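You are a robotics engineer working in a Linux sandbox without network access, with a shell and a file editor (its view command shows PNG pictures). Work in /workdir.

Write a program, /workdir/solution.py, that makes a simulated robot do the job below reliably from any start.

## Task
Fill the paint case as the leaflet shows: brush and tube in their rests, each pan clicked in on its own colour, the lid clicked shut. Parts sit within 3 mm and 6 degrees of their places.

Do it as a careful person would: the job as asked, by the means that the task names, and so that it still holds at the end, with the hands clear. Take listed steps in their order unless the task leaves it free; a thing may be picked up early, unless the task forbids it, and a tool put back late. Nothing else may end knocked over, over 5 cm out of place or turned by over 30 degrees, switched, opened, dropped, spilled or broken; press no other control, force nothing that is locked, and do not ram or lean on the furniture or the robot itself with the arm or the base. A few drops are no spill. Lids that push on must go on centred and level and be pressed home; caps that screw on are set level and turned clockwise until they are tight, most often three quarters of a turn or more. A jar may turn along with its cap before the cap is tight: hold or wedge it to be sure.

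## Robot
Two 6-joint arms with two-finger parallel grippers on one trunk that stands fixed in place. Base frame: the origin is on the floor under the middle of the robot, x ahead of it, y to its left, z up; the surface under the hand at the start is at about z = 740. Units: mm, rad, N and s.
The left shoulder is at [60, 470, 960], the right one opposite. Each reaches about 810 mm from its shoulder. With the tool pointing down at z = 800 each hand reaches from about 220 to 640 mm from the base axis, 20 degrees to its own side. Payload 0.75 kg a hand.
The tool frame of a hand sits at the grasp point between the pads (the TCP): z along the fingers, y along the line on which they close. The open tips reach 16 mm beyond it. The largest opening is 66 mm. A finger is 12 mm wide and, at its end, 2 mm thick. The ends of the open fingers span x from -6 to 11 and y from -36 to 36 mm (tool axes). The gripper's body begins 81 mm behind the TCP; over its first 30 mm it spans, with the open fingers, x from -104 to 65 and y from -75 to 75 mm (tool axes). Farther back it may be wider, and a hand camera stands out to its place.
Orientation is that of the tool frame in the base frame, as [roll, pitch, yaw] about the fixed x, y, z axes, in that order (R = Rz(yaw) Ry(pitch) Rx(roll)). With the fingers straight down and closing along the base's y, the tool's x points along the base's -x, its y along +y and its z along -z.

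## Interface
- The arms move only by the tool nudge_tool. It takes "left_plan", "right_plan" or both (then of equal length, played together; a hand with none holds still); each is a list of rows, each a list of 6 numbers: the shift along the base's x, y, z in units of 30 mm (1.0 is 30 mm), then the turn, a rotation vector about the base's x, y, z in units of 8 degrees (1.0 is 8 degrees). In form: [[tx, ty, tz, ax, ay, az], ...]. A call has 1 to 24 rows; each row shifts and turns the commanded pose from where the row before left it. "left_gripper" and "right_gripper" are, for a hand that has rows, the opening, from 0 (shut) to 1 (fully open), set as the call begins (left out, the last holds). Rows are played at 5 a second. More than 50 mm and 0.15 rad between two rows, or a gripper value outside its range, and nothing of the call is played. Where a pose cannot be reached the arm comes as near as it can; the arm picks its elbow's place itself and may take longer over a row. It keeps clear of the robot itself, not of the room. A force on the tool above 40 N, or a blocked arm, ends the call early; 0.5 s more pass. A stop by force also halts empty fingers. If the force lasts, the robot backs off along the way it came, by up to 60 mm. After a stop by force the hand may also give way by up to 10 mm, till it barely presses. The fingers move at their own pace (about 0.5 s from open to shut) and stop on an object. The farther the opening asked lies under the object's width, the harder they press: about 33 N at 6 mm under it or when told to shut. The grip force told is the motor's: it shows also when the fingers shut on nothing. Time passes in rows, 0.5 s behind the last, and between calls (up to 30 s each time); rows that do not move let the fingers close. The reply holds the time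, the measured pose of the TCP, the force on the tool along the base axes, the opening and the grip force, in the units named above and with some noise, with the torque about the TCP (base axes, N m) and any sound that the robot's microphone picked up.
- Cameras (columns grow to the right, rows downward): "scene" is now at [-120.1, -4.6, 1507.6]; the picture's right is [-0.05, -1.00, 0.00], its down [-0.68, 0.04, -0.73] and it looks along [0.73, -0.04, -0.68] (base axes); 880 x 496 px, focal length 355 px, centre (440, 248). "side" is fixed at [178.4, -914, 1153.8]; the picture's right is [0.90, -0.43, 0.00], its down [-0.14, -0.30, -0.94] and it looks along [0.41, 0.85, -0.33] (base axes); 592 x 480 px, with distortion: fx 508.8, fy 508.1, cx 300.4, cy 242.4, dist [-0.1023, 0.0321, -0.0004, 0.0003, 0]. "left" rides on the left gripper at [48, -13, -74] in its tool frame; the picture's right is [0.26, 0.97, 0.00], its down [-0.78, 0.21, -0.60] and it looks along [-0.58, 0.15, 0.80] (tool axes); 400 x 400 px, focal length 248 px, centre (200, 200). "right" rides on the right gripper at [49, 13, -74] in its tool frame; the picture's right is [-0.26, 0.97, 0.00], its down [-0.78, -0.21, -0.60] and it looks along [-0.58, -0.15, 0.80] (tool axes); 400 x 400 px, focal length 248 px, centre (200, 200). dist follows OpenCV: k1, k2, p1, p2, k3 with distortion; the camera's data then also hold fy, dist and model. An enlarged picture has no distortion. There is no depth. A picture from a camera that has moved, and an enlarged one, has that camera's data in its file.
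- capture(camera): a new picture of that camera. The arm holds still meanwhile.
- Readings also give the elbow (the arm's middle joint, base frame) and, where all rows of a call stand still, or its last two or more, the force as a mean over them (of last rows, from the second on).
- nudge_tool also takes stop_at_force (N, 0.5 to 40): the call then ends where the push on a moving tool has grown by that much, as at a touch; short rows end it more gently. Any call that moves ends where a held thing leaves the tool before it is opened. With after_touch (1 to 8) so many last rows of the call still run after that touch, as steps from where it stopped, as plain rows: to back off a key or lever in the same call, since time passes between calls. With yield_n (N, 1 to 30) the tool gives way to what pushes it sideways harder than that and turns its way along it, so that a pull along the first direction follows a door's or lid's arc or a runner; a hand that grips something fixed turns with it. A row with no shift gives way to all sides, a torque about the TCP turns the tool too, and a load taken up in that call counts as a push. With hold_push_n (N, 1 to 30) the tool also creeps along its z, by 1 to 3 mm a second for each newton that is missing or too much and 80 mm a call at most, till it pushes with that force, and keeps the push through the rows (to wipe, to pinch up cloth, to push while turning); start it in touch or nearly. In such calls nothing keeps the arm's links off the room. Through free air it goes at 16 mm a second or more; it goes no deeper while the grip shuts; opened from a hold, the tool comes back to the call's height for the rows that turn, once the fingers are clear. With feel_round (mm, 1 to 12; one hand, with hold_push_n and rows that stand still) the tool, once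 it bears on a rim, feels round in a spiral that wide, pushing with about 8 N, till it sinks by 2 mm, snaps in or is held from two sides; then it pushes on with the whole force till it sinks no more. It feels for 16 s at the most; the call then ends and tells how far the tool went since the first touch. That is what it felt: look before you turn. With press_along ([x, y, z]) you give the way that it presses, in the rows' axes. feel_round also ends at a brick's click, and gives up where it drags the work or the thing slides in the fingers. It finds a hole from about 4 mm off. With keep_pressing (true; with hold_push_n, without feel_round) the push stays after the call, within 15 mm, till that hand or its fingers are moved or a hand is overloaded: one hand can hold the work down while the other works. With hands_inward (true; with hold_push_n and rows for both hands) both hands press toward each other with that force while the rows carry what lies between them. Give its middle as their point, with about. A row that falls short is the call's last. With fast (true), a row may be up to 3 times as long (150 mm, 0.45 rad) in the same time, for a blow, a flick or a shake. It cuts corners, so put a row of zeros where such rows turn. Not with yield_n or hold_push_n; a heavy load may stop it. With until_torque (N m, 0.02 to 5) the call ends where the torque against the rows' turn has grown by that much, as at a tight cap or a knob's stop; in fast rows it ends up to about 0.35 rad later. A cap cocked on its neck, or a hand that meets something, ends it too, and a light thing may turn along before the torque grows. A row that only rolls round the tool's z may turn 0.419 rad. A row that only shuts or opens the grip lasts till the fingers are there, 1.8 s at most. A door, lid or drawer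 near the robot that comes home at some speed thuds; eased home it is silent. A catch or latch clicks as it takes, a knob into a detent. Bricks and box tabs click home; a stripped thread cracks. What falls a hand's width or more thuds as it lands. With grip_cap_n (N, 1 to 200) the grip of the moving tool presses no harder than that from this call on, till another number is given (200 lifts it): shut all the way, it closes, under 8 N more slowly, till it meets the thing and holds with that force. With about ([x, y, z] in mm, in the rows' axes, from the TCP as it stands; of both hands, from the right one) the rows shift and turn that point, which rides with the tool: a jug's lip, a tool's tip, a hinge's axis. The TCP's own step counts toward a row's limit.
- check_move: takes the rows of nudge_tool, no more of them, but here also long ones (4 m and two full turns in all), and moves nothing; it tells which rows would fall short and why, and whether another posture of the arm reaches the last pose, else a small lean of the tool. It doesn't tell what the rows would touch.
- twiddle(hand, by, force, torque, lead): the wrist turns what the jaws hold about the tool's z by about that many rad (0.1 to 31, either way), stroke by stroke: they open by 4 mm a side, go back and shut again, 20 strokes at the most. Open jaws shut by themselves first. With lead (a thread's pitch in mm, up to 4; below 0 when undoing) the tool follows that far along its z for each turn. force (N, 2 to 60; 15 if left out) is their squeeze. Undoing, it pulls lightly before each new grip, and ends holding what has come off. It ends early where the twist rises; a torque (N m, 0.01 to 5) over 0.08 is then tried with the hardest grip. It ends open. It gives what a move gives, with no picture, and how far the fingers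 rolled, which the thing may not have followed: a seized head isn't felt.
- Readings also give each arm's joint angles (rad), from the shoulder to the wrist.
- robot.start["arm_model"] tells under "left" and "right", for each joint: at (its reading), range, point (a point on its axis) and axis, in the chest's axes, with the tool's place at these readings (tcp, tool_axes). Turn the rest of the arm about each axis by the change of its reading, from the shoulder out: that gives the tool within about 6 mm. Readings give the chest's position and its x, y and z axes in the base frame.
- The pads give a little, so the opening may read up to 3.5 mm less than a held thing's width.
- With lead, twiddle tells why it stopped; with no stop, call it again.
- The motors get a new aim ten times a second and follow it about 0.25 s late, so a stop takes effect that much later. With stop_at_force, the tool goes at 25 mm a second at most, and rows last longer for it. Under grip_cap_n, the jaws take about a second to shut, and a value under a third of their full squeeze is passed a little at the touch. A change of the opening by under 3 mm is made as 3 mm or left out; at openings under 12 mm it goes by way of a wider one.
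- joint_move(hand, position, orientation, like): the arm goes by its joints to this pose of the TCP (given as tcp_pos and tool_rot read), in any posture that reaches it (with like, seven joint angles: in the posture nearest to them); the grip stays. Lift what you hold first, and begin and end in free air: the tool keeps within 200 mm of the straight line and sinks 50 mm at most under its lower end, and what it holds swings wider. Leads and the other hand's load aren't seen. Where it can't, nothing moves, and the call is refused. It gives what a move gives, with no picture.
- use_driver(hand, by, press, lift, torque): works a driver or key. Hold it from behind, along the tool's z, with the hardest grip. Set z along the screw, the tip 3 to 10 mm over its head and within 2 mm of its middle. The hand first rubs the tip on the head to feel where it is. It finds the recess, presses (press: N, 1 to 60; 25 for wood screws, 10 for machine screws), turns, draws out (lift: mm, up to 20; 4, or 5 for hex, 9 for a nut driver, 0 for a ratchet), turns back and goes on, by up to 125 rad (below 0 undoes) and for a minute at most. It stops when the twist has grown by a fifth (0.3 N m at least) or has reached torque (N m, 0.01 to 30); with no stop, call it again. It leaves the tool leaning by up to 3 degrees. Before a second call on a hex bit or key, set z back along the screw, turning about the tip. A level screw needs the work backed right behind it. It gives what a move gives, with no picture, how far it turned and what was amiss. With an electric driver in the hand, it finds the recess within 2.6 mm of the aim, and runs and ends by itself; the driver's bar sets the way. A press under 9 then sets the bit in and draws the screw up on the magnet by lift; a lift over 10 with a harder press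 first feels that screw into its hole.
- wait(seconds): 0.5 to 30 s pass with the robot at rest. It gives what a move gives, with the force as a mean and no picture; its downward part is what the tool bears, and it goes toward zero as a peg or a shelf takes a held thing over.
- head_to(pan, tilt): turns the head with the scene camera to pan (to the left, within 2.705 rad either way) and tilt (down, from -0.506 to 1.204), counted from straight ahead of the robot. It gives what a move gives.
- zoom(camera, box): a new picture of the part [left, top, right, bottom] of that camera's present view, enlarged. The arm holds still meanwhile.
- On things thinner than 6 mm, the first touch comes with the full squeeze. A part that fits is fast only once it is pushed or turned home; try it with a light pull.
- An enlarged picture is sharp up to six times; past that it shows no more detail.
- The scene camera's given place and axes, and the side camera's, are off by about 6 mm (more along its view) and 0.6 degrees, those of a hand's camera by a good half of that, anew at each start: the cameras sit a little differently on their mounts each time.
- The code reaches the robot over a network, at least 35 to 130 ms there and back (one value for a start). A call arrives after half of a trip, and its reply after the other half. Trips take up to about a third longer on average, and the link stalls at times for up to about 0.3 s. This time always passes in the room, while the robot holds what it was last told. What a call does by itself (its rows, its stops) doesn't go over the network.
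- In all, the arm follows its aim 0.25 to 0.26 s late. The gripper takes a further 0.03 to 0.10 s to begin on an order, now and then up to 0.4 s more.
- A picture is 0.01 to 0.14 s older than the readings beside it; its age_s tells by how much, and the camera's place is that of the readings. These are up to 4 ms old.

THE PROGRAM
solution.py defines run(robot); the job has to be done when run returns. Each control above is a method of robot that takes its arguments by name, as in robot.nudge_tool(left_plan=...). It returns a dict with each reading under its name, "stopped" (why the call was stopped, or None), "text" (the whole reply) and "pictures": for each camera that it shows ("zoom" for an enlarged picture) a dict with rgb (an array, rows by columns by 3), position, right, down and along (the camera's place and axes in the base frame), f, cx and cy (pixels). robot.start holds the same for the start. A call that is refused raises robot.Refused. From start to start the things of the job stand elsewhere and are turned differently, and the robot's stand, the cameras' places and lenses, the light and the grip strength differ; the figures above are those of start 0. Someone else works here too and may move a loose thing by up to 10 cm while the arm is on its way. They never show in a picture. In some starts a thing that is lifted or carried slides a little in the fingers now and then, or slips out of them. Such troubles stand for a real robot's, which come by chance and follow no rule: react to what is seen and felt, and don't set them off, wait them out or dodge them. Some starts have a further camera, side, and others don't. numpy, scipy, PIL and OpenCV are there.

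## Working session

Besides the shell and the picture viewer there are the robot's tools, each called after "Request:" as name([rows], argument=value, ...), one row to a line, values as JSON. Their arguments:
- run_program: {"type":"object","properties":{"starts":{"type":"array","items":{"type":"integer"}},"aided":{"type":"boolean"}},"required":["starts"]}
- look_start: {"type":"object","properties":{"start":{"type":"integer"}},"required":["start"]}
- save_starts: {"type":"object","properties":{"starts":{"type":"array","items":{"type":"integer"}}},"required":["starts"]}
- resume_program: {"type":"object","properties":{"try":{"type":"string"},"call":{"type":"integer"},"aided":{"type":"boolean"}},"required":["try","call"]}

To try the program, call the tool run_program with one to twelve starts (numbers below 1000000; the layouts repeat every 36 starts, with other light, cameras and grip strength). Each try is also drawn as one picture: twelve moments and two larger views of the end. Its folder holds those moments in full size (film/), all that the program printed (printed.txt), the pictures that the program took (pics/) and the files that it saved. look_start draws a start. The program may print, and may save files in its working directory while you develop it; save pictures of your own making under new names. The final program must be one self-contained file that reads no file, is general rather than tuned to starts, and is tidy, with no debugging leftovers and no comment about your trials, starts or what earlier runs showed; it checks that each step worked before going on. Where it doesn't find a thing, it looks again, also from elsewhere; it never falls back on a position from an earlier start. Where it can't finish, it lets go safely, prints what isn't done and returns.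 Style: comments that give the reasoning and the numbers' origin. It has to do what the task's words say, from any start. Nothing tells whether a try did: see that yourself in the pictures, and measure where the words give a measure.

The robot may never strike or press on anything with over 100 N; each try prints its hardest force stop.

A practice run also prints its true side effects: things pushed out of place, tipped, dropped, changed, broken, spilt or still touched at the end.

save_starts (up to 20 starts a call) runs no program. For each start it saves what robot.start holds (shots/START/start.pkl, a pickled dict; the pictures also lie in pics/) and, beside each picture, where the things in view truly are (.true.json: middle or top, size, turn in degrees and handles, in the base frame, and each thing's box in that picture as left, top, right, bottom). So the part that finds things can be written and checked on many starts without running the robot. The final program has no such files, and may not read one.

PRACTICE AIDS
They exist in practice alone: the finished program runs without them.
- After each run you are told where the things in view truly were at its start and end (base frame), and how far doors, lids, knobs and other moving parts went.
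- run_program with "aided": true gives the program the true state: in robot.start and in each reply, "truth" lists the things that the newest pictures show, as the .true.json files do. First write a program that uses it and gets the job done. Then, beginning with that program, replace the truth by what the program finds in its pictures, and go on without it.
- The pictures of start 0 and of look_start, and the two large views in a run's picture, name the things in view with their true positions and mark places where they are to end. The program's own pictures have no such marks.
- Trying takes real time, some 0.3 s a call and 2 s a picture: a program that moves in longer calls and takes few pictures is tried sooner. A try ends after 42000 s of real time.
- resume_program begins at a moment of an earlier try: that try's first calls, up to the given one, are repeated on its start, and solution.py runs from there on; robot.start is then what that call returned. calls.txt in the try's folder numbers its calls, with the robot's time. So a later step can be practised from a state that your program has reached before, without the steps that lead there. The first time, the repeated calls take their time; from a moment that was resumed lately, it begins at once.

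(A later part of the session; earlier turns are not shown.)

Request:
run_program(starts=[15,52,11,12,37,38,41,43,45,49], aided=true)

```text
start 15: the program ran to its end; ended at 858 s after 494 calls; force stops 0; side effects: none; picture: runs/025_start15/film.png
truly, at the start (base frame, mm): paint case middle [490.0, -27.0, 747.0], turned -167.0 degrees; short brush middle [638.0, 311.0, 754.0], turned -97.0 degrees; paint tube middle [621.0, 181.0, 754.0], turned -97.0 degrees; teal paint pan middle [443.0, 366.0, 751.0], turned 83.0 degrees; red paint pan middle [518.0, 229.0, 751.0], turned 44.0 degrees; black paint pan middle [436.0, 195.0, 751.0], turned 130.0 degrees; yellow paint pan middle [508.0, 357.0, 751.0], turned 83.0 degrees; purple paint pan middle [498.0, 283.0, 751.0], turned 83.0 degrees; white paint pan middle [573.0, 218.0, 751.0], turned 149.0 degrees; green paint pan middle [572.0, 349.0, 751.0], turned 83.0 degrees; pink paint pan middle [563.0, 275.0, 751.0], turned 83.0 degrees; blue paint pan middle [446.0, -278.0, 751.0], turned 90.0 degrees; brown paint pan middle [512.0, -278.0, 751.0], turned 90.0 degrees; orange paint pan middle [562.0, -274.0, 751.0], turned 153.0 degrees; grey paint pan middle [644.0, -278.0, 751.0], turned 90.0 degrees; case lid middle [545.0, -415.0, 762.0], turned 0.0 degrees
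truly, at the end (base frame, mm): paint case middle [393.0, 7.0, 747.0], turned -158.0 degrees; short brush middle [428.0, 21.0, 755.0], turned -158.0 degrees; paint tube middle [315.0, -24.0, 755.0], turned -158.0 degrees; teal paint pan middle [467.0, 76.0, 753.0], turned 65.0 degrees; red paint pan middle [424.0, -20.0, 753.0], turned 12.0 degrees; black paint pan middle [362.0, 33.0, 753.0], turned 51.0 degrees; yellow paint pan middle [494.0, 9.0, 753.0], turned 48.0 degrees; purple paint pan middle [353.0, -48.0, 753.0], turned 2.0 degrees; white paint pan middle [291.0, 5.0, 753.0], turned 163.0 degrees; green paint pan middle [432.0, 61.0, 753.0], turned 39.0 degrees; pink paint pan middle [388.0, -34.0, 753.0], turned 93.0 degrees; blue paint pan middle [318.0, -62.0, 753.0], turned 115.0 degrees; brown paint pan middle [397.0, 47.0, 753.0], turned 131.0 degrees; orange paint pan middle [459.0, -5.0, 753.0], turned -178.0 degrees; grey paint pan middle [326.0, 19.0, 753.0], turned 130.0 degrees; case lid middle [393.0, 7.0, 765.0], turned 22.0 degrees
VERDICT ok ['tube [ 0.6 -0.5  0. ] 0', 'brush [1.3 0.1 0. ] 0']
493 The case is filled and shut.
calls 494 sim 858s real 944s

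start 52: the program ran to its end; ended at 449 s after 181 calls; force stops 0; side effects: none; picture: runs/025_start52/film.png
truly, at the start (base frame, mm): paint case middle [523.0, 4.0, 747.0], turned 10.0 degrees; short brush middle [650.0, 396.0, 754.0], turned -90.0 degrees; paint tube middle [632.0, 224.0, 751.0], turned -1.0 degrees; teal paint pan middle [450.0, 425.0, 751.0], turned 90.0 degrees; red paint pan middle [453.0, 333.0, 751.0], turned 20.0 degrees; black paint pan middle [464.0, 280.0, 751.0], turned 90.0 degrees; yellow paint pan middle [515.0, 425.0, 751.0], turned 90.0 degrees; purple paint pan middle [520.0, 317.0, 751.0], turned -93.0 degrees; white paint pan middle [518.0, 246.0, 751.0], turned 118.0 degrees; green paint pan middle [580.0, 425.0, 751.0], turned 90.0 degrees; pink paint pan middle [519.0, 368.0, 751.0], turned 65.0 degrees; blue paint pan middle [445.0, -166.0, 751.0], turned 90.0 degrees; brown paint pan middle [511.0, -166.0, 751.0], turned 90.0 degrees; orange paint pan middle [592.0, -183.0, 751.0], turned -100.0 degrees; grey paint pan middle [643.0, -165.0, 751.0], turned 90.0 degrees; case lid middle [545.0, -303.0, 762.0], turned 0.0 degrees
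truly, at the end (base frame, mm): paint case middle [342.0, 6.0, 747.0], turned 79.0 degrees; short brush middle [655.0, 393.0, 754.0], turned -89.0 degrees; paint tube middle [641.0, 219.0, 751.0], turned 0.0 degrees; teal paint pan middle [454.0, 420.0, 751.0], turned 91.0 degrees; red paint pan middle [458.0, 328.0, 751.0], turned 20.0 degrees; black paint pan middle [470.0, 275.0, 751.0], turned 91.0 degrees; yellow paint pan middle [519.0, 421.0, 751.0], turned 90.0 degrees; purple paint pan middle [525.0, 313.0, 751.0], turned -93.0 degrees; white paint pan middle [524.0, 242.0, 751.0], turned 119.0 degrees; green paint pan middle [584.0, 422.0, 751.0], turned 91.0 degrees; pink paint pan middle [524.0, 364.0, 751.0], turned 65.0 degrees; blue paint pan middle [445.0, -166.0, 751.0], turned 90.0 degrees; brown paint pan middle [511.0, -166.0, 751.0], turned 90.0 degrees; orange paint pan middle [592.0, -183.0, 751.0], turned -100.0 degrees; grey paint pan middle [643.0, -165.0, 751.0], turned 90.0 degrees; case lid middle [545.0, -303.0, 762.0], turned 0.0 degrees
VERDICT ['tube [ 182.8 -252.9   -4. ]', 'brush [ 478.6 -233.4   -1. ]', 'red [357.2 -88.4  -2. ]', 'yellow [ 536.1 -130.6   -2. ]', 'orange [ -80.8 -317.5   -2. ]', 'blue [-244.2 -169.9   -2. ]', 'purple [ 279.3 -157.1   -2. ]', 'pink [ 367.1 -146.3   -2. ]', 'green [ 511.5 -122.2   -2. ]', 'teal [522.8   5.1  -2. ]', 'brown [-117.6 -162.7   -2. ]', 'grey [-167.4 -292.1   -2. ]', 'white [171.4 -97.6  -2. ]', 'black [269.5 -38.3  -2. ]', 'lid [-264.6 -258.2   -3. ]'] ['tube [ 182.8 -252.9   -4. ] -79', 'brush [ 478.6 -233.4   -1. ] -168']
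76 Setback: something is in the fingers' way.
93 Setback: there is no way to carry the tube.
95 Setback: there is no way to carry the tube.
113 Setback: something is in the fingers' way.
143 Setback: there is no way to take the tube.
154 Setback: there is no way to take the tube.
165 Setback: there is no way to take the tube.
176 Setback: there is no way to take the tube.
180 Not in place: tube, brush, red, yellow, orange, blue, purple, pink, green, teal, brown, grey, white, black, lid.
calls 181 sim 449s real 506s

start 11: the program ran to its end; ended at 895 s after 484 calls; force stops 0; side effects: none; picture: runs/025_start11/film.png
truly, at the start (base frame, mm): paint case middle [543.0, -24.0, 747.0], turned -5.0 degrees; short brush middle [647.0, 285.0, 754.0], turned -94.0 degrees; paint tube middle [565.0, 143.0, 751.0], turned 73.0 degrees; teal paint pan middle [450.0, 327.0, 751.0], turned 86.0 degrees; red paint pan middle [445.0, 252.0, 751.0], turned 86.0 degrees; black paint pan middle [440.0, 177.0, 751.0], turned 86.0 degrees; yellow paint pan middle [514.0, 323.0, 751.0], turned 86.0 degrees; purple paint pan middle [566.0, 213.0, 751.0], turned 89.0 degrees; white paint pan middle [505.0, 173.0, 751.0], turned 86.0 degrees; green paint pan middle [579.0, 319.0, 751.0], turned 86.0 degrees; pink paint pan middle [564.0, 266.0, 751.0], turned 14.0 degrees; blue paint pan middle [427.0, -273.0, 751.0], turned 90.0 degrees; brown paint pan middle [493.0, -273.0, 751.0], turned 90.0 degrees; orange paint pan middle [545.0, -299.0, 751.0], turned -90.0 degrees; grey paint pan middle [612.0, -299.0, 751.0], turned 18.0 degrees; case lid middle [526.0, -410.0, 762.0], turned 0.0 degrees
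truly, at the end (base frame, mm): paint case middle [371.0, -22.0, 747.0], turned 24.0 degrees; short brush middle [336.0, -38.0, 755.0], turned 24.0 degrees; paint tube middle [446.0, 11.0, 755.0], turned 24.0 degrees; teal paint pan middle [299.0, -93.0, 753.0], turned -10.0 degrees; red paint pan middle [339.0, 3.0, 753.0], turned 7.0 degrees; black paint pan middle [403.0, -47.0, 753.0], turned 111.0 degrees; yellow paint pan middle [269.0, -28.0, 753.0], turned 96.0 degrees; purple paint pan middle [408.0, 34.0, 753.0], turned -5.0 degrees; white paint pan middle [472.0, -16.0, 753.0], turned 99.0 degrees; green paint pan middle [333.0, -78.0, 753.0], turned 38.0 degrees; pink paint pan middle [373.0, 19.0, 753.0], turned -79.0 degrees; blue paint pan middle [443.0, 50.0, 753.0], turned 126.0 degrees; brown paint pan middle [368.0, -62.0, 753.0], turned 121.0 degrees; orange paint pan middle [304.0, -12.0, 753.0], turned -43.0 degrees; grey paint pan middle [437.0, -32.0, 753.0], turned 0.0 degrees; case lid middle [371.0, -22.0, 765.0], turned 24.0 degrees
VERDICT ok ['tube [-1.4 -0.4  0. ] 0', 'brush [ 0.5 -0.4  0. ] 0']
57 Setback: the tube is not where it was.
483 The case is filled and shut.
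calls 484 sim 895s real 973s

start 12: the program ran to its end; ended at 850 s after 490 calls; force stops 0; side effects: none; picture: runs/025_start12/film.png
truly, at the start (base frame, mm): paint case middle [519.0, -116.0, 747.0], turned 6.0 degrees; short brush middle [650.0, 296.0, 754.0], turned -90.0 degrees; paint tube middle [582.0, 179.0, 751.0], turned 7.0 degrees; teal paint pan middle [450.0, 325.0, 751.0], turned 90.0 degrees; red paint pan middle [447.0, 238.0, 751.0], turned -127.0 degrees; black paint pan middle [450.0, 175.0, 751.0], turned 90.0 degrees; yellow paint pan middle [515.0, 325.0, 751.0], turned 90.0 degrees; purple paint pan middle [515.0, 278.0, 751.0], turned -63.0 degrees; white paint pan middle [515.0, 175.0, 751.0], turned 90.0 degrees; green paint pan middle [580.0, 325.0, 751.0], turned 90.0 degrees; pink paint pan middle [580.0, 250.0, 751.0], turned 90.0 degrees; blue paint pan middle [455.0, -279.0, 751.0], turned 92.0 degrees; brown paint pan middle [537.0, -313.0, 751.0], turned -32.0 degrees; orange paint pan middle [586.0, -275.0, 751.0], turned 92.0 degrees; grey paint pan middle [652.0, -272.0, 751.0], turned 92.0 degrees; case lid middle [559.0, -413.0, 762.0], turned 2.0 degrees
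truly, at the end (base frame, mm): paint case middle [325.0, 30.0, 747.0], turned -84.0 degrees; short brush middle [322.0, 68.0, 755.0], turned -84.0 degrees; paint tube middle [334.0, -53.0, 755.0], turned -84.0 degrees; teal paint pan middle [280.0, 121.0, 753.0], turned 66.0 degrees; red paint pan middle [359.0, 52.0, 753.0], turned -156.0 degrees; black paint pan middle [292.0, 7.0, 753.0], turned -9.0 degrees; yellow paint pan middle [352.0, 128.0, 753.0], turned 41.0 degrees; purple paint pan middle [367.0, -23.0, 753.0], turned -90.0 degrees; white paint pan middle [299.0, -68.0, 753.0], turned 78.0 degrees; green paint pan middle [284.0, 83.0, 753.0], turned -30.0 degrees; pink paint pan middle [363.0, 15.0, 753.0], turned 75.0 degrees; blue paint pan middle [371.0, -61.0, 753.0], turned 98.0 degrees; brown paint pan middle [288.0, 45.0, 753.0], turned -9.0 degrees; orange paint pan middle [355.0, 90.0, 753.0], turned 128.0 degrees; grey paint pan middle [295.0, -31.0, 753.0], turned 145.0 degrees; case lid middle [325.0, 30.0, 765.0], turned 96.0 degrees
VERDICT ok ['tube [0.2 0.3 0. ] 0', 'brush [0.9 1.  0. ] 0']
489 The case is filled and shut.
calls 490 sim 850s real 934s

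start 37: the program ran to its end; ended at 1012 s after 562 calls; force stops 0; side effects: none; picture: runs/025_start37/film.png
truly, at the start (base frame, mm): paint case middle [529.0, 86.0, 747.0], turned -14.0 degrees; short brush middle [700.0, 396.0, 754.0], turned -90.0 degrees; paint tube middle [640.0, 373.0, 751.0], turned -174.0 degrees; teal paint pan middle [500.0, 425.0, 751.0], turned 90.0 degrees; red paint pan middle [511.0, 298.0, 751.0], turned 57.0 degrees; black paint pan middle [565.0, 356.0, 751.0], turned 172.0 degrees; yellow paint pan middle [565.0, 425.0, 751.0], turned 90.0 degrees; purple paint pan middle [574.0, 300.0, 751.0], turned 95.0 degrees; white paint pan middle [623.0, 266.0, 751.0], turned 114.0 degrees; green paint pan middle [630.0, 425.0, 751.0], turned 90.0 degrees; pink paint pan middle [562.0, 244.0, 751.0], turned -68.0 degrees; blue paint pan middle [509.0, -175.0, 751.0], turned -145.0 degrees; brown paint pan middle [585.0, -182.0, 751.0], turned 14.0 degrees; orange paint pan middle [629.0, -142.0, 751.0], turned 93.0 degrees; grey paint pan middle [695.0, -138.0, 751.0], turned 93.0 degrees; case lid middle [604.0, -281.0, 762.0], turned 3.0 degrees
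truly, at the end (base frame, mm): paint case middle [354.0, 6.0, 747.0], turned 74.0 degrees; short brush middle [343.0, -32.0, 755.0], turned 74.0 degrees; paint tube middle [376.0, 86.0, 755.0], turned 74.0 degrees; teal paint pan middle [363.0, -95.0, 753.0], turned 45.0 degrees; red paint pan middle [314.0, -3.0, 753.0], turned 5.0 degrees; black paint pan middle [394.0, 15.0, 753.0], turned 40.0 degrees; yellow paint pan middle [294.0, -76.0, 753.0], turned 20.0 degrees; purple paint pan middle [335.0, 71.0, 753.0], turned 50.0 degrees; white paint pan middle [414.0, 88.0, 753.0], turned 69.0 degrees; green paint pan middle [373.0, -59.0, 753.0], turned 37.0 degrees; pink paint pan middle [324.0, 34.0, 753.0], turned -120.0 degrees; blue paint pan middle [345.0, 107.0, 753.0], turned -115.0 degrees; brown paint pan middle [383.0, -22.0, 753.0], turned 27.0 degrees; orange paint pan middle [304.0, -39.0, 753.0], turned 140.0 degrees; grey paint pan middle [404.0, 51.0, 753.0], turned 140.0 degrees; case lid middle [354.0, 6.0, 765.0], turned 74.0 degrees
VERDICT ok ['tube [-0.3  0.9  0. ] 0', 'brush [-0.6  0.1  0. ] 0']
561 The case is filled and shut.
calls 562 sim 1012s real 1075s

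start 38: the program ran to its end; ended at 1142 s after 624 calls; force stops 0; side effects: none; picture: runs/025_start38/film.png
truly, at the start (base frame, mm): paint case middle [491.0, -130.0, 747.0], turned 36.0 degrees; short brush middle [631.0, 207.0, 754.0], turned -92.0 degrees; paint tube middle [573.0, 84.0, 751.0], turned -67.0 degrees; teal paint pan middle [433.0, 244.0, 751.0], turned 88.0 degrees; red paint pan middle [485.0, 194.0, 751.0], turned 116.0 degrees; black paint pan middle [426.0, 94.0, 751.0], turned 88.0 degrees; yellow paint pan middle [498.0, 242.0, 751.0], turned 88.0 degrees; purple paint pan middle [482.0, 143.0, 751.0], turned -87.0 degrees; white paint pan middle [491.0, 92.0, 751.0], turned 88.0 degrees; green paint pan middle [563.0, 239.0, 751.0], turned 88.0 degrees; pink paint pan middle [586.0, 176.0, 751.0], turned -27.0 degrees; blue paint pan middle [440.0, -358.0, 751.0], turned 95.0 degrees; brown paint pan middle [497.0, -375.0, 751.0], turned -87.0 degrees; orange paint pan middle [571.0, -346.0, 751.0], turned 95.0 degrees; grey paint pan middle [644.0, -326.0, 751.0], turned -140.0 degrees; case lid middle [550.0, -486.0, 762.0], turned 5.0 degrees
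truly, at the end (base frame, mm): paint case middle [374.0, -60.0, 747.0], turned -5.0 degrees; short brush middle [335.0, -57.0, 755.0], turned -5.0 degrees; paint tube middle [456.0, -68.0, 755.0], turned -5.0 degrees; teal paint pan middle [276.0, -88.0, 753.0], turned -11.0 degrees; red paint pan middle [358.0, -23.0, 753.0], turned 102.0 degrees; black paint pan middle [389.0, -98.0, 753.0], turned 81.0 degrees; yellow paint pan middle [282.0, -16.0, 753.0], turned 38.0 degrees; purple paint pan middle [433.0, -30.0, 753.0], turned -69.0 degrees; white paint pan middle [465.0, -105.0, 753.0], turned 159.0 degrees; green paint pan middle [314.0, -91.0, 753.0], turned 85.0 degrees; pink paint pan middle [396.0, -26.0, 753.0], turned -57.0 degrees; blue paint pan middle [471.0, -33.0, 753.0], turned 105.0 degrees; brown paint pan middle [352.0, -95.0, 753.0], turned -52.0 degrees; orange paint pan middle [320.0, -20.0, 753.0], turned 107.0 degrees; grey paint pan middle [427.0, -101.0, 753.0], turned -74.0 degrees; case lid middle [374.0, -60.0, 765.0], turned -5.0 degrees
VERDICT ok ['tube [-0.9 -0.8  0. ] 0', 'brush [-0.1 -0.4  0. ] 0']
68 Setback: something is in the fingers' way.
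88 Setback: something is in the fingers' way.
107 Setback: something is in the fingers' way.
623 The case is filled and shut.
calls 624 sim 1141s real 1182s

start 41: the program ran to its end; ended at 1123 s after 621 calls; force stops 1, the hardest at 41 N; side effects: none; picture: runs/025_start41/film.png
truly, at the start (base frame, mm): paint case middle [511.0, -14.0, 747.0], turned -84.0 degrees; short brush middle [650.0, 346.0, 754.0], turned -90.0 degrees; paint tube middle [650.0, 215.0, 754.0], turned -90.0 degrees; teal paint pan middle [450.0, 375.0, 751.0], turned 90.0 degrees; red paint pan middle [490.0, 271.0, 751.0], turned 19.0 degrees; black paint pan middle [450.0, 225.0, 751.0], turned 90.0 degrees; yellow paint pan middle [515.0, 375.0, 751.0], turned 90.0 degrees; purple paint pan middle [549.0, 322.0, 751.0], turned 15.0 degrees; white paint pan middle [552.0, 263.0, 751.0], turned -88.0 degrees; green paint pan middle [580.0, 375.0, 751.0], turned 90.0 degrees; pink paint pan middle [566.0, 210.0, 751.0], turned -167.0 degrees; blue paint pan middle [446.0, -228.0, 751.0], turned 90.0 degrees; brown paint pan middle [512.0, -228.0, 751.0], turned 90.0 degrees; orange paint pan middle [578.0, -228.0, 751.0], turned 90.0 degrees; grey paint pan middle [635.0, -261.0, 751.0], turned 83.0 degrees; case lid middle [545.0, -365.0, 762.0], turned 0.0 degrees
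truly, at the end (base frame, mm): paint case middle [387.0, 1.0, 747.0], turned -162.0 degrees; short brush middle [424.0, 13.0, 755.0], turned -162.0 degrees; paint tube middle [309.0, -23.0, 755.0], turned -162.0 degrees; teal paint pan middle [467.0, 65.0, 753.0], turned 89.0 degrees; red paint pan middle [416.0, -27.0, 753.0], turned -12.0 degrees; black paint pan middle [358.0, 30.0, 753.0], turned 89.0 degrees; yellow paint pan middle [489.0, -4.0, 753.0], turned 54.0 degrees; purple paint pan middle [344.0, -50.0, 753.0], turned 3.0 degrees; white paint pan middle [286.0, 7.0, 753.0], turned -89.0 degrees; green paint pan middle [431.0, 53.0, 753.0], turned 105.0 degrees; pink paint pan middle [380.0, -39.0, 753.0], turned -172.0 degrees; blue paint pan middle [308.0, -62.0, 753.0], turned 112.0 degrees; brown paint pan middle [394.0, 42.0, 753.0], turned 112.0 degrees; orange paint pan middle [452.0, -16.0, 753.0], turned 119.0 degrees; grey paint pan middle [322.0, 18.0, 753.0], turned 84.0 degrees; case lid middle [387.0, 1.0, 766.0], turned 18.0 degrees
VERDICT ['lid [0. 0. 1.]'] ['tube [-1.7 -1.3  0. ] 0', 'brush [0.1 0.  0. ] 0']
284 Setback: the left arm stopped: stopped in row 2 (left hand): the force on the tool passed its limit at 41 N (the readings are from after the stop); the commanded pose is now the measured one.
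521 Setback: there is no way to take the lid.
527 Setback: there is no way to take the lid.
529 Setback: there is no way to take the lid.
531 Setback: there is no way to take the lid.
550 Setback: the hands' views of the case do not agree.
572 Setback: the hands' views of the case do not agree.
594 Setback: the hands' views of the case do not agree.
616 Setback: the hands' views of the case do not agree.
620 Not in place: lid.
calls 621 sim 1123s real 1166s

start 43: the program ran to its end; ended at 894 s after 489 calls; force stops 0; side effects: none; picture: runs/025_start43/film.png
truly, at the start (base frame, mm): paint case middle [475.0, 60.0, 747.0], turned -173.0 degrees; short brush middle [638.0, 401.0, 754.0], turned -87.0 degrees; paint tube middle [454.0, 254.0, 751.0], turned 46.0 degrees; teal paint pan middle [437.0, 421.0, 751.0], turned 93.0 degrees; red paint pan middle [471.0, 376.0, 751.0], turned -75.0 degrees; black paint pan middle [570.0, 272.0, 751.0], turned 25.0 degrees; yellow paint pan middle [502.0, 424.0, 751.0], turned 93.0 degrees; purple paint pan middle [523.0, 359.0, 751.0], turned -155.0 degrees; white paint pan middle [516.0, 298.0, 751.0], turned -165.0 degrees; green paint pan middle [567.0, 427.0, 751.0], turned 93.0 degrees; pink paint pan middle [600.0, 341.0, 751.0], turned 93.0 degrees; blue paint pan middle [447.0, -156.0, 751.0], turned 84.0 degrees; brown paint pan middle [513.0, -162.0, 751.0], turned 84.0 degrees; orange paint pan middle [567.0, -199.0, 751.0], turned -171.0 degrees; grey paint pan middle [644.0, -175.0, 751.0], turned 84.0 degrees; case lid middle [532.0, -302.0, 762.0], turned -6.0 degrees
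truly, at the end (base frame, mm): paint case middle [389.0, 7.0, 747.0], turned -143.0 degrees; short brush middle [420.0, 30.0, 755.0], turned -143.0 degrees; paint tube middle [322.0, -44.0, 755.0], turned -143.0 degrees; teal paint pan middle [443.0, 93.0, 753.0], turned 90.0 degrees; red paint pan middle [426.0, -10.0, 753.0], turned -116.0 degrees; black paint pan middle [352.0, 24.0, 753.0], turned -53.0 degrees; yellow paint pan middle [486.0, 36.0, 753.0], turned 47.0 degrees; purple paint pan middle [365.0, -56.0, 753.0], turned 128.0 degrees; white paint pan middle [292.0, -22.0, 753.0], turned -149.0 degrees; green paint pan middle [413.0, 70.0, 753.0], turned 34.0 degrees; pink paint pan middle [396.0, -33.0, 753.0], turned 88.0 degrees; blue paint pan middle [335.0, -79.0, 753.0], turned 97.0 degrees; brown paint pan middle [382.0, 47.0, 753.0], turned 112.0 degrees; orange paint pan middle [456.0, 13.0, 753.0], turned -148.0 degrees; grey paint pan middle [322.0, 1.0, 753.0], turned 129.0 degrees; case lid middle [389.0, 7.0, 765.0], turned 37.0 degrees
VERDICT ok ['tube [0.9 0.4 0. ] 0', 'brush [0.4 0.3 0. ] 0']
488 The case is filled and shut.
calls 489 sim 894s real 956s

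start 45: the program ran to its end; ended at 911 s after 489 calls; force stops 0; side effects: none; picture: runs/025_start45/film.png
truly, at the start (base frame, mm): paint case middle [545.0, -63.0, 747.0], turned -45.0 degrees; short brush middle [630.0, 297.0, 754.0], turned -88.0 degrees; paint tube middle [468.0, 126.0, 751.0], turned 8.0 degrees; teal paint pan middle [429.0, 320.0, 751.0], turned 92.0 degrees; red paint pan middle [432.0, 245.0, 751.0], turned 92.0 degrees; black paint pan middle [434.0, 170.0, 751.0], turned 92.0 degrees; yellow paint pan middle [494.0, 322.0, 751.0], turned 92.0 degrees; purple paint pan middle [485.0, 218.0, 751.0], turned -160.0 degrees; white paint pan middle [548.0, 250.0, 751.0], turned -29.0 degrees; green paint pan middle [559.0, 324.0, 751.0], turned 92.0 degrees; pink paint pan middle [549.0, 172.0, 751.0], turned -35.0 degrees; blue paint pan middle [441.0, -281.0, 751.0], turned 88.0 degrees; brown paint pan middle [490.0, -282.0, 751.0], turned 125.0 degrees; orange paint pan middle [558.0, -289.0, 751.0], turned -124.0 degrees; grey paint pan middle [648.0, -315.0, 751.0], turned 118.0 degrees; case lid middle [536.0, -421.0, 762.0], turned -2.0 degrees
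truly, at the end (base frame, mm): paint case middle [380.0, -11.0, 747.0], turned 15.0 degrees; short brush middle [344.0, -20.0, 755.0], turned 15.0 degrees; paint tube middle [460.0, 11.0, 755.0], turned 15.0 degrees; teal paint pan middle [297.0, -70.0, 753.0], turned 89.0 degrees; red paint pan middle [352.0, 19.0, 753.0], turned 108.0 degrees; black paint pan middle [407.0, -40.0, 753.0], turned 97.0 degrees; yellow paint pan middle [279.0, -1.0, 753.0], turned 20.0 degrees; purple paint pan middle [425.0, 39.0, 753.0], turned -163.0 degrees; white paint pan middle [481.0, -21.0, 753.0], turned -37.0 degrees; green paint pan middle [334.0, -60.0, 753.0], turned 46.0 degrees; pink paint pan middle [389.0, 29.0, 753.0], turned -44.0 degrees; blue paint pan middle [462.0, 49.0, 753.0], turned 145.0 degrees; brown paint pan middle [371.0, -50.0, 753.0], turned 169.0 degrees; orange paint pan middle [315.0, 9.0, 753.0], turned -79.0 degrees; grey paint pan middle [444.0, -31.0, 753.0], turned -154.0 degrees; case lid middle [380.0, -11.0, 765.0], turned 15.0 degrees
VERDICT ok ['tube [-0.3  0.5  0. ] 0', 'brush [1.9 0.6 0. ] 0']
488 The case is filled and shut.
calls 489 sim 911s real 983s

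start 49: the program ran to its end; ended at 904 s after 495 calls; force stops 0; side effects: none; picture: runs/025_start49/film.png
truly, at the start (base frame, mm): paint case middle [597.0, 47.0, 747.0], turned 28.0 degrees; short brush middle [693.0, 398.0, 754.0], turned -94.0 degrees; paint tube middle [683.0, 267.0, 754.0], turned -94.0 degrees; teal paint pan middle [495.0, 441.0, 751.0], turned 86.0 degrees; red paint pan middle [490.0, 366.0, 751.0], turned 86.0 degrees; black paint pan middle [485.0, 291.0, 751.0], turned 86.0 degrees; yellow paint pan middle [560.0, 436.0, 751.0], turned 86.0 degrees; purple paint pan middle [581.0, 339.0, 751.0], turned -141.0 degrees; white paint pan middle [549.0, 286.0, 751.0], turned 86.0 degrees; green paint pan middle [625.0, 431.0, 751.0], turned 86.0 degrees; pink paint pan middle [620.0, 253.0, 751.0], turned -159.0 degrees; blue paint pan middle [496.0, -178.0, 751.0], turned 90.0 degrees; brown paint pan middle [562.0, -178.0, 751.0], turned 90.0 degrees; orange paint pan middle [628.0, -178.0, 751.0], turned 90.0 degrees; grey paint pan middle [694.0, -178.0, 751.0], turned 90.0 degrees; case lid middle [593.0, -292.0, 762.0], turned -174.0 degrees
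truly, at the end (base frame, mm): paint case middle [340.0, 18.0, 747.0], turned 96.0 degrees; short brush middle [345.0, -20.0, 755.0], turned 96.0 degrees; paint tube middle [331.0, 101.0, 755.0], turned 96.0 degrees; teal paint pan middle [387.0, -72.0, 753.0], turned -17.0 degrees; red paint pan middle [307.0, -5.0, 753.0], turned -10.0 degrees; black paint pan middle [374.0, 41.0, 753.0], turned 55.0 degrees; yellow paint pan middle [315.0, -80.0, 753.0], turned 18.0 degrees; purple paint pan middle [298.0, 71.0, 753.0], turned 163.0 degrees; white paint pan middle [365.0, 116.0, 753.0], turned -22.0 degrees; green paint pan middle [382.0, -35.0, 753.0], turned 39.0 degrees; pink paint pan middle [302.0, 33.0, 753.0], turned 162.0 degrees; blue paint pan middle [294.0, 108.0, 753.0], turned 136.0 degrees; brown paint pan middle [378.0, 3.0, 753.0], turned 133.0 degrees; orange paint pan middle [311.0, -43.0, 753.0], turned 109.0 degrees; grey paint pan middle [370.0, 79.0, 753.0], turned 125.0 degrees; case lid middle [340.0, 18.0, 765.0], turned -84.0 degrees
VERDICT ok ['tube [0.2 0.3 0. ] 0', 'brush [ 0.7 -1.   0. ] 0']
226 Setback: the fingers missed the purple.
494 The case is filled and shut.
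calls 495 sim 903s real 953s
```

```bash
cd /workdir; sed -n '/put_in tube/,$p' runs/025_start52/log.txt | grep -v "survey\| off " | cut -c1-190 | head -60
```

```text
64 == put_in tube t 126.1
64  move left 36.9 [360.4  88.3 755. ]
68  locate tube LYING share 0.78 n 69 moved [-1.8  1.1 -1.7] [0. 0. 0.] at [634.4 222.6 750.7] -2.1 true ([632.0, 224.0, 751.0], -1.0, 0)
68  move left 39.6 [360.4  88.3 755. ]
71  locate tube ENDWISE share 0.72 n 80 moved [ 0.7 -0.8 -1. ] [-0.   0.  -0.1] at [635.1 221.9 749.6] -2.2 true ([632.0, 224.0, 751.0], -1.0, 0)
71  move left 56.3 [360.4  88.3 755. ]
72  settle left 0.6 [-0.5  0.4 -0.1] F [ 0.9  0.2 -0.1] lean 16 at [632.1 224.9 761.7]
73  FAR left [ 2.5 -3.2  6.6] room 0.11 [-3.8  1.2  2.7]
74  FAR left [ 2.9 -3.3  6.4] room 0.11 [ 7.5 -3.1  4.6]
75  FAR left [ 2.9 -3.2  6.4] room 0.11 [ 8.  -2.7  5.7]
76  FAR left [ 2.3 -2.9  6.7] room 0.11 [ 0.5 -0.5  0.9]
76  settle left 7.6 [ 2.3 -2.9  6.7] F [ 0.5 -0.5  0.9] lean 16 at [636.2 226.1 746.2]
76 ## 76 Setback: something is in the fingers' way.
77  grip left 28.1 -> 27.9 F [ 2.2 -0.4  2.1]
82  slide None
82 == put_in tube t 173.8
82  move left 33.8 [360.5  88.3 755. ]
84  locate tube LYING share 0.77 n 68 moved [-1.7  1.2 -2.4] [-0.  0.  0.] at [638.6 221.2 750.1] -1.7 true ([636.0, 222.0, 751.0], -1.0, 9)
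84  move left 52.1 [360.5  88.3 755. ]
87  locate tube ENDWISE share 0.71 n 73 moved [ 0.2 -1.1 -0.7] [-0.   0.  -0.1] at [638.8 220.1 749.3] -1.8 true ([636.0, 222.0, 751.0], -1.0, 9)
87  move left 56.6 [360.5  88.3 755. ]
88  settle left 1.0 [0.7 0.  0.6] F [ 5.4 -1.3 -0.3] lean 15 at [623.8 223.9 761. ]
92  settle left 2.0 [1.2 0.3 1.6] F [-1.3  1.1 -0.6] lean 15 at [628.  223.8 745.6]
93  grip left 0 -> 12.9 F [-2.5  0.9 -0.9]
93 ## 93 Setback: there is no way to carry the tube.
95 ## 95 Setback: there is no way to carry the tube.
96  grip left 19.9 -> 19.9 F [-0.3 -0.1 -0.9]
101  slide None
101 == put_in tube t 222.6
101  move left 39.0 [360.4  88.4 755. ]
103  locate tube LYING share 0.77 n 67 moved [-2.   1.3 -2.4] [-0.   0.   0.8] at [640.2 219.  750.1] -1.2 true ([638.0, 220.0, 751.0], -1.0, 43)
103  move left 54.3 [360.4  88.4 755. ]
106  locate tube ENDWISE share 0.73 n 82 moved [ 0.7 -0.8 -0.6] [-0.   0.  -0.1] at [640.9 218.1 749.5] -1.3 true ([638.0, 220.0, 751.0], -1.0, 43)
106  move left 58.1 [360.4  88.4 755. ]
107  FAR left [ 1.4 -2.2  6.4] room 0.16 [-8.1  2.9  0. ]
109  settle left 1.4 [ 0.3 -1.   1. ] F [-5.2  2.4 -0.7] lean 15 at [637.9 222.2 761.2]
110  FAR left [ 1.7 -2.6  6.3] room 0.11 [-5.2  2.1  2.2]
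111  FAR left [ 0.9 -2.3  6.1] room 0.11 [-6.6  2.4  1.3]
112  FAR left [ 1.7 -2.1  6.3] room 0.11 [-1.8  0.8  4. ]
113  FAR left [ 1.3 -1.6  6.3] room 0.11 [-3.5  1.   0.4]
113  settle left 6.7 [ 1.3 -1.6  6.3] F [-3.5  1.   0.4] lean 15 at [642.  222.1 745.7]
113 ## 113 Setback: something is in the fingers' way.
114  grip left 27.9 -> 27.9 F [ 1.  -1.   1.9]
120  grip left 66.0 -> 65.9 F [ 3.1 -0.6  1.5]
121  fingers left [-0.8  1.1  1. ] 0.62
122  fingers right [ 0.5 -1.   3.8] 0.66
124  calib 0.6 [array([ 12.8,   7.5,  -4. , -88.5, -27. ,   3.3]), array([ 0., -0.,  0.,  0.,  0.,  0.])] [351.9  13.9] [342.0, 6.0, 747.0]
126  calib 0.2 [array([ 17.5,   8.7,  -4.7, -93.9, -31. ,  13.9]), array([ 0.,  0.,  0., -0.,  0., -0.])] [352.7  12.3] [342.0, 6.0, 747.0]
128  calib 0.5 [array([ 17.4,   6.9,  -2.2, -93.9, -30.9,  12.6]), array([ 0.,  0., -0.,  0.,  0., -0.])] [352.7  13. ] [342.0, 6.0, 747.0]
132  calib 0.6 [array([ 33.3,   7.4,  -2.8, -93.7, -30.9,  13.5]), array([-0.6,  3.6, -5.9, 11.5,  2.4, 32. ])] [345.4   8.2] [342.0, 6.0, 747.0]
134  calib 0.5 [array([ 37.2,   7.9,  -3.6, -93.6, -30.8,  14.6]), array([ -2.1,   8. , -14.1,  11.6,  13.4,  27. ])] [343.7   6.9] [342.0, 6.0, 747.0]
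136  calib 0.8 [array([ 38.2,   8.2,  -4. , -93.5, -30.8,  15.3]), array([ -2.4,   7.2, -12.7,  12.3,  15.6,  25.2])] [343.3   6.5] [342.0, 6.0, 747.0]
136  calib 0.8 [array([ 38.2,   8.2,  -4. , -93.5, -30.8,  15.3]), array([ -2.4,   7.2, -12.7,  12.3,  15.6,  25.2])] [343.3   6.5] [342.0, 6.0, 747.0]
136  slide None
136 == put_in tube t 305.6
136  move left 47.3 [360.6  88.  755. ]
140  locate tube LYING share 0.76 n 65 moved [-2.2  2.  -3.2] [-0.   0.   0.9] at [642.9 218.3 749.1] -0.7 true ([641.0, 219.0, 751.0], 0.0, 45)
140  move left 60.9 [360.6  88.  755. ]
143  locate tube ENDWISE share 0.68 n 75 moved [ 1.  -1.  -0.6] [0.  0.1 0.1] at [643.9 217.2 748.5] -0.6 true ([641.0, 219.0, 751.0], 0.0, 45)
143 ## 143 Setback: there is no way to take the tube.
```

```bash
cd /workdir; awk '$1>=262 && $1<=312' runs/025_start41/log.txt | grep -v "survey\| off " | cut -c1-190; echo ...; awk '$1>=490 && $1<=560' runs/025_start41/log.txt | cut -c1-190
```

```text
265  settle left 1.3 [ 0.7 -0.6 -0.9] F [ 3.5 -7.2 -1.6] lean 8 at [381.9 -40.5 761.3]
267   press 3 [-0.5 -0.2  1.3] [-2.7  4.8  3.8] 28.6
268   press 7 [-0.2 -0.3  0.9] [-3.   4.  10.5] 28.4
269  lower pink True [ 1.1 -2.3  4.8] [-3.8  6.7  0.3]
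270  grip left 37 -> 36.6 F [ 0.7 -0.8  0. ]
272  locate pink KNOWN share 0.74 n 59 moved [-1.2 -1.  -0.1] [-0.   0.   0.1] at [381.1 -38.  753.6] -161.4 true ([379.0, -35.0, 756.0], -142.0, 14)
272  locate case KNOWN share 0.93 n 176 moved [-0.5  1.3 -0.2] [ 0.  -0.   0.3] at [387.7  -0.3 745. ] -161.3 true ([386.0, 3.0, 747.0], -162.0, 0)
272  inspect pink 0.84 miss [-0.6 -2.4  1.6] true (array([-0.6, -2. ,  3. ]), 14)
274  settle left 1.8 [ 1.1 -0.4  1.3] F [ 0.3  1.1 -0.2] lean 8 at [384.9 -42.7 769.6]
276   press 8 [0.8 0.  3.6] [ 0.   2.5 13.1] 0.0
277   press 11 [0.9 0.  3.5] [-2.4  3.5 17.6] 0.0
278   press 14 [ 0.9 -0.   3.5] [ 0.7 -0.6 21. ] 0.0
279   press 17 [1.  0.1 3.5] [ 2.8 -4.4 24.6] 0.0
280   press 20 [0.9 0.1 3.6] [-1.8  4.5 23.6] 0.0
281   press 23 [0.9 0.1 3.6] [-0.1  2.  26.6] 0.0
282   press 26 [1.  0.1 3.5] [ 0.2  1.8 30.5] 0.0
283   press 29 [1.  0.2 3.6] [ 4.7 -7.2 35.9] 0.0
284    REPLY nudge_tool stopped in row 2 (left hand): the force on the tool passed its limit at 41 N (the readings are from after the stop); the commanded pose is now the measured one []
284 ## 284 Setback: the left arm stopped: stopped in row 2 (left hand): the force on the tool passed its limit at 41 N (the readings are from after the stop); the commanded pose is now the m
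285  grip left 7.0 -> 6.0 F [-3.2  4.5  0.6]
286  FAR left [ 5.4 -2.9 11.2] room 0.25 [ 0.  -0.3 -1.8]
287  FAR left [ 4.7 -0.3 11.4] room 0.14 [-1.8  2.4 -3.2]
290  slide None
290 == put_in pink t 531.0
290  move right 1.1 [381.3 -40.8 753. ]
293  locate pink LYING share 0.95 n 74 moved [-0.1  1.9 -0.4] [ 0.  -0.  -0.4] at [381.8 -40.1 754.2] -161.9 true ([379.0, -37.0, 755.0], -143.0, 0)
293  locate case KNOWN share 0.95 n 189 moved [-0.4 -1.1  0.4] [ 0.  -0.2  0.1] at [387.8   0.6 746.4] -161.3 true ([386.0, 3.0, 747.0], -162.0, 0)
293  move right 1.4 [381.4 -39.6 753.5]
294  settle right 0.9 [ 0.4 -0.5 -0.7] F [-1.3 -1.4 -1.2] lean 0 at [381.8 -40.1 770.7]
298  settle right 1.0 [-0.1 -1.  -0.4] F [-2.4 -3.4 -0.5] lean 0 at [381.8 -40.1 754.7]
299  grip right 0 -> 28.6 F [-1.7 -0.6 -0.1]
301  locate pink HELD share 0.96 n 53 moved [ 0.1 -0.1  0.7] [ 0. -0. -0.] at [381.9 -40.4 780.3] 28.9 true ([379.0, -38.0, 780.0], -172.0, 0)
301  locate case KNOWN share 0.97 n 190 moved [0.  0.5 0.5] [-0.  -0.3  0.2] at [388.    0.1 746.9] -161.1 true ([386.0, 2.0, 747.0], -162.0, 0)
305  settle right 3.2 [-0.  -2.7 -1.9] F [ 0.2  0.6 -1.7] lean 1 at [381.1 -40.3 762.8]
307   press 3 [-0.  -0.2  0.5] [-0.8 -0.6  3.8] 28.6
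308   press 7 [-0.  -0.3  0.5] [-0.7 -1.  11.2] 28.6
309  lower pink True [-0.5 -0.7  1.1] [-0.9 -2.2 -0.9]
310  grip right 37 -> 36.6 F [ 0.3  1.  -0.4]
312  locate pink KNOWN share 0.92 n 72 moved [ 0.5  0.5 -1.5] [-0.  -0.  -0.1] at [381.4 -40.8 754.1] -161.2 true ([379.0, -38.0, 755.0], -172.0, 0)
312  locate case KNOWN share 0.98 n 182 moved [0.5 0.4 0. ] [-0.1 -0.  -0.1] at [387.6  -0.4 747. ] -161.1 true ([386.0, 2.0, 747.0], -162.0, 0)
312  inspect pink 0.06 miss [0.  0.2 0. ] true (array([ 0. , -0.1,  2. ]), 0)
...
490   press 8 [-0.5  0.2 -0.7] [-1.7  1.8 10.9] 0.0
491   press 11 [-0.4  0.2 -0.8] [-1.7  2.6 14.2] 0.0
492   press 14 [-0.5  0.2 -0.9] [-0.3  0.7 17.4] 0.0
493    REPLY nudge_tool None ['heard: snap']
493   press 17 [-0.7 -0.  -1.7] [ 1.6 -1.7 16.8] 0.0
494  push black True
499  locate tube KNOWN share 0.89 n 75 moved [-1.7  0.  -0.7] [0. 0. 0.] at [311.5 -26.4 755.8] -161.6 true ([309.0, -23.0, 755.0], -162.0, 0)
499  locate case KNOWN share 0.86 n 226 moved [-0.5 -0.1 -0.4] [0.3 0.  0.3] at [389.4  -0.2 746.8] -161.4 true ([387.0, 1.0, 747.0], -162.0, 0)
499  inspect tube 0.40 miss [-1.2 -0.2 -0.2] true (array([-1.7, -1.3,  0. ]), 0)
500  FAR right [-2.  -1.6 -9.1] room 0.2 [ 5.2  6.8 -1.7]
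501  locate brush KNOWN share 0.92 n 101 moved [0.7 1.6 0.8] [-0.  -0.  -0.2] at [426.2  10.4 756.4] -161.6 true ([424.0, 13.0, 755.0], -162.0, 22)
501  locate case KNOWN share 0.84 n 235 moved [0.1 1.6 0.7] [0.2 0.1 0.1] at [389.8  -1.8 747.4] -161.3 true ([387.0, 1.0, 747.0], -162.0, 0)
501  inspect brush 0.22 miss [0.7 0.  0.1] true (array([0.1, 0. , 0. ]), 22)
501 == put_in lid t 898.1
501  move right 0.1 [389.8  -1.8 747.4]
503  locate lid LYING share 1.00 n 124 moved [2.7 1.  0.9] [-0.1  0.  -0.1] at [ 546.4 -368.3  744.9] -179.2 true ([545.0, -365.0, 762.0], 0.0, 0)
503  move right 0.1 [389.8  -1.8 747.4]
505  locate lid ENDWISE share 1.00 n 129 moved [-1.3 -0.8 -2. ] [ 0.2 -0.1  0.1] at [ 547.7 -367.5  742.9] -179.2 true ([545.0, -365.0, 762.0], 0.0, 0)
505  move right 0.1 [389.8  -1.8 747.4]
506  settle right 0.7 [ 0.1 -0.6  0.2] F [-1.8  0.2 -0.6] lean 0 at [ 547.8 -367.4  785.4]
507  settle right 1.2 [1.1 0.3 0.2] F [ 2.6 -0.2 -0.3] lean 0 at [ 547.8 -367.5  769.4]
508  grip right 0 -> 13.2 F [ 2.6 -0.8 -0.2]
511  locate case KNOWN share 0.77 n 161 moved [ 0.2 -0.7  0.6] [-0.2 -0.3 -0.3] at [389.4  -1.2 748.1] -161.6 true ([387.0, 1.0, 747.0], -162.0, 0)
515  settle right 1.9 [ 1.   0.3 -1.6] F [ 2.7  4.1 -0.6] lean 1 at [390.6  -1.  783.9]
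517  settle right 0.7 [ 0.5  0.4 -0.4] F [-0.6 -1.  -1.1] lean 1 at [390.6  -1.  776.4]
517  lower lid True [0.5 0.4 1.1] [-0.6 -1.  -1.1]
518  grip right 20 -> 20.4 F [-1.9 -0.7 -0.6]
521  locate lid KNOWN share 0.56 n 68 moved [ 0.6  0.4 -1.8] [-0.  -0.   0.2] at [389.   -1.7 747.8] -161.3 true ([387.0, 1.0, 766.0], 18.0, 0)
521  locate lid FALLEN share 0.78 n 92 moved [-5.  -1.2 -9.7] [ 1.3  7.9 -1.2] at [393.7   1.6 739.8] -162.7 true ([387.0, 1.0, 766.0], 18.0, 0)
521  locate case KNOWN share 0.76 n 223 moved [ 0.2  0.3 -0.1] [ 0.3 -0.2  0.2] at [389.3  -1.5 747.9] -161.3 true ([387.0, 1.0, 747.0], -162.0, 0)
521  inspect lid 1.82 miss [-5.2 -1.6 -8.1] true (array([0., 0., 1.]), 0)
521 == put_in lid t 940.7
521 ## 521 Setback: there is no way to take the lid.
522  grip right 66.0 -> 66.0 F [ 3.6  4.9 -0.1]
527 == survey {'tray': [550, -318], 'lid': [394, 1], 'case': [389, -2]}
527    off {'lid': 7, 'case': 3}
527  slide None
527 == put_in lid t 949.0
527 ## 527 Setback: there is no way to take the lid.
529 == survey {'tray': [550, -318], 'lid': [394, 1], 'case': [389, -2]}
529    off {'lid': 7, 'case': 3}
529  slide None
529 == put_in lid t 949.0
529 ## 529 Setback: there is no way to take the lid.
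531 == survey {'tray': [550, -318], 'lid': [394, 1], 'case': [389, -2]}
531    off {'lid': 7, 'case': 3}
531  slide None
531 == put_in lid t 949.0
531 ## 531 Setback: there is no way to take the lid.
533 == survey {'tray': [550, -318], 'lid': [393, 1], 'case': [389, -2]}
533    off {'lid': 6, 'case': 3}
534  grip left 66.0 -> 66.0 F [ 1.  -0.1 -1.4]
535  fingers left [ 4.7  2.6 -3. ] 0.65
536  fingers right [ 4.   4.2 -7.9] 0.63
550 ## 550 Setback: the hands' views of the case do not agree.
551  grip right 66.0 -> 66.0 F [-0.9 -1.6 -1.2]
556 == survey {'tray': [550, -318], 'lid': [393, 1], 'case': [389, -2]}
556    off {'lid': 6, 'case': 3}
557  fingers left [ 4.7  2.6 -3. ] 0.64
558  fingers right [ 4.   4.2 -8.1] 0.63
```

```bash
cd /workdir; awk '$1>=55 && $1<=135' runs/025_start38/log.txt | grep -v "survey\| off " | cut -c1-190
```

```text
57  locate tube LYING share 0.86 n 72 moved [-2.1  3.6 -2.5] [ 0. -0.  0.] at [572.9  93.1 750.4] -66.9 true ([573.0, 84.0, 751.0], -67.0, 0)
57  move left 18.6 [458.6 -60.1 755. ]
60  locate tube ENDWISE share 0.70 n 75 moved [-0.3  0.2 -1.7] [ 0.   0.  -0.1] at [573.   93.4 748.7] -67.0 true ([573.0, 84.0, 751.0], -67.0, 0)
60  move left 67.3 [458.6 -60.1 755. ]
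64  settle left 0.8 [-0.7 -0.3  0.3] F [-0.4  0.1 -0.8] lean 46 at [566.9  96.7 760.1]
68  settle left 3.8 [ 1.2 -0.8  3.5] F [-1.5  1.7  1.8] lean 46 at [578.1  94.1 749. ]
68 ## 68 Setback: something is in the fingers' way.
69  grip left 27.7 -> 27.9 F [ 1.2 -2.   0.2]
74  slide None
74 == put_in tube t 147.9
74  move left 10.3 [458.6 -60.1 754.9]
77  locate tube LYING share 0.84 n 73 moved [-2.1  3.6 -2.4] [ 0.  -0.  -0.4] at [578.5  95.  750.1] -67.0 true ([579.0, 86.0, 751.0], -67.0, 43)
77  move left 18.6 [458.6 -60.1 754.9]
80  locate tube ENDWISE share 0.70 n 76 moved [-0.4 -0.  -1.2] [ 0.  0. -0.] at [578.4  95.3 748.8] -67.0 true ([579.0, 86.0, 751.0], -67.0, 43)
80  move left 64.7 [458.6 -60.1 754.9]
84  settle left 1.4 [-1.  -0.5  0.9] F [-1.1  0.3 -0.8] lean 46 at [572.3  98.6 760.2]
88  settle left 3.5 [ 0.7 -1.   3.2] F [-1.1  1.8  2. ] lean 46 at [583.5  96.  749.1]
88 ## 88 Setback: something is in the fingers' way.
89  grip left 27.4 -> 27.0 F [-0.2  0.2  1.2]
94  slide None
94 == put_in tube t 192.1
94  move left 10.3 [458.6 -60.1 754.9]
97  locate tube LYING share 0.85 n 72 moved [-2.3  3.6 -2.3] [0. 0. 0.] at [581.5  95.9 750.2] -66.9 true ([582.0, 87.0, 751.0], -67.0, 67)
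97  move left 17.7 [458.6 -60.1 754.9]
100  locate tube ENDWISE share 0.70 n 76 moved [-0.6  0.1 -1.7] [ 0.  -0.  -0.1] at [581.4  96.5 748.6] -67.0 true ([582.0, 87.0, 751.0], -67.0, 67)
100  move left 66.2 [458.6 -60.1 754.9]
103  settle left 1.4 [ 0.3 -1.3  0.6] F [ 1.2 -3.3 -1.1] lean 46 at [575.3  99.8 760. ]
107  settle left 4.1 [ 1.5 -0.5  3.8] F [-0.7  1.9  2.2] lean 46 at [586.5  97.2 748.9]
107 ## 107 Setback: something is in the fingers' way.
108  grip left 27.6 -> 27.4 F [ 0.2 -0.4  2. ]
113  slide None
113 == put_in tube t 235.2
113  move left 10.3 [458.6 -60.1 754.9]
116  locate tube LYING share 0.81 n 67 moved [-2.9  3.6 -2. ] [ 0.  -0.   0.1] at [590.1  99.9 750.5] -67.0 true ([591.0, 91.0, 751.0], -67.0, 142)
116  move left 16.3 [458.6 -60.1 754.9]
119  locate tube ENDWISE share 0.71 n 76 moved [-0.4  0.3 -1.6] [ 0.  0. -0.] at [590.2 100.4 748.9] -67.0 true ([591.0, 91.0, 751.0], -67.0, 142)
119  move left 64.2 [458.6 -60.1 754.9]
122  settle left 1.2 [ 0.2 -0.8  0.9] F [-0.3 -0.9 -1.4] lean 46 at [584.1 103.7 760.3]
126  settle left 3.5 [ 1.5 -1.1  3. ] F [0.1 0.8 3.5] lean 46 at [595.3 101.1 749.2]
127  grip left 0 -> 12.6 F [ 0.8 -1.   0.1]
130  locate case KNOWN share 1.00 n 94 moved [-0.5  0.2 -0.4] [ 0.1 -0.1  0. ] at [375.  -54.5 745.6] -3.7 true ([372.0, -60.0, 747.0], -4.0, 0)
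133  settle left 0.6 [0.2 0.2 0.5] F [-2.9  4.8 -0.8] lean 27 at [461.8 -60.3 762.7]
```

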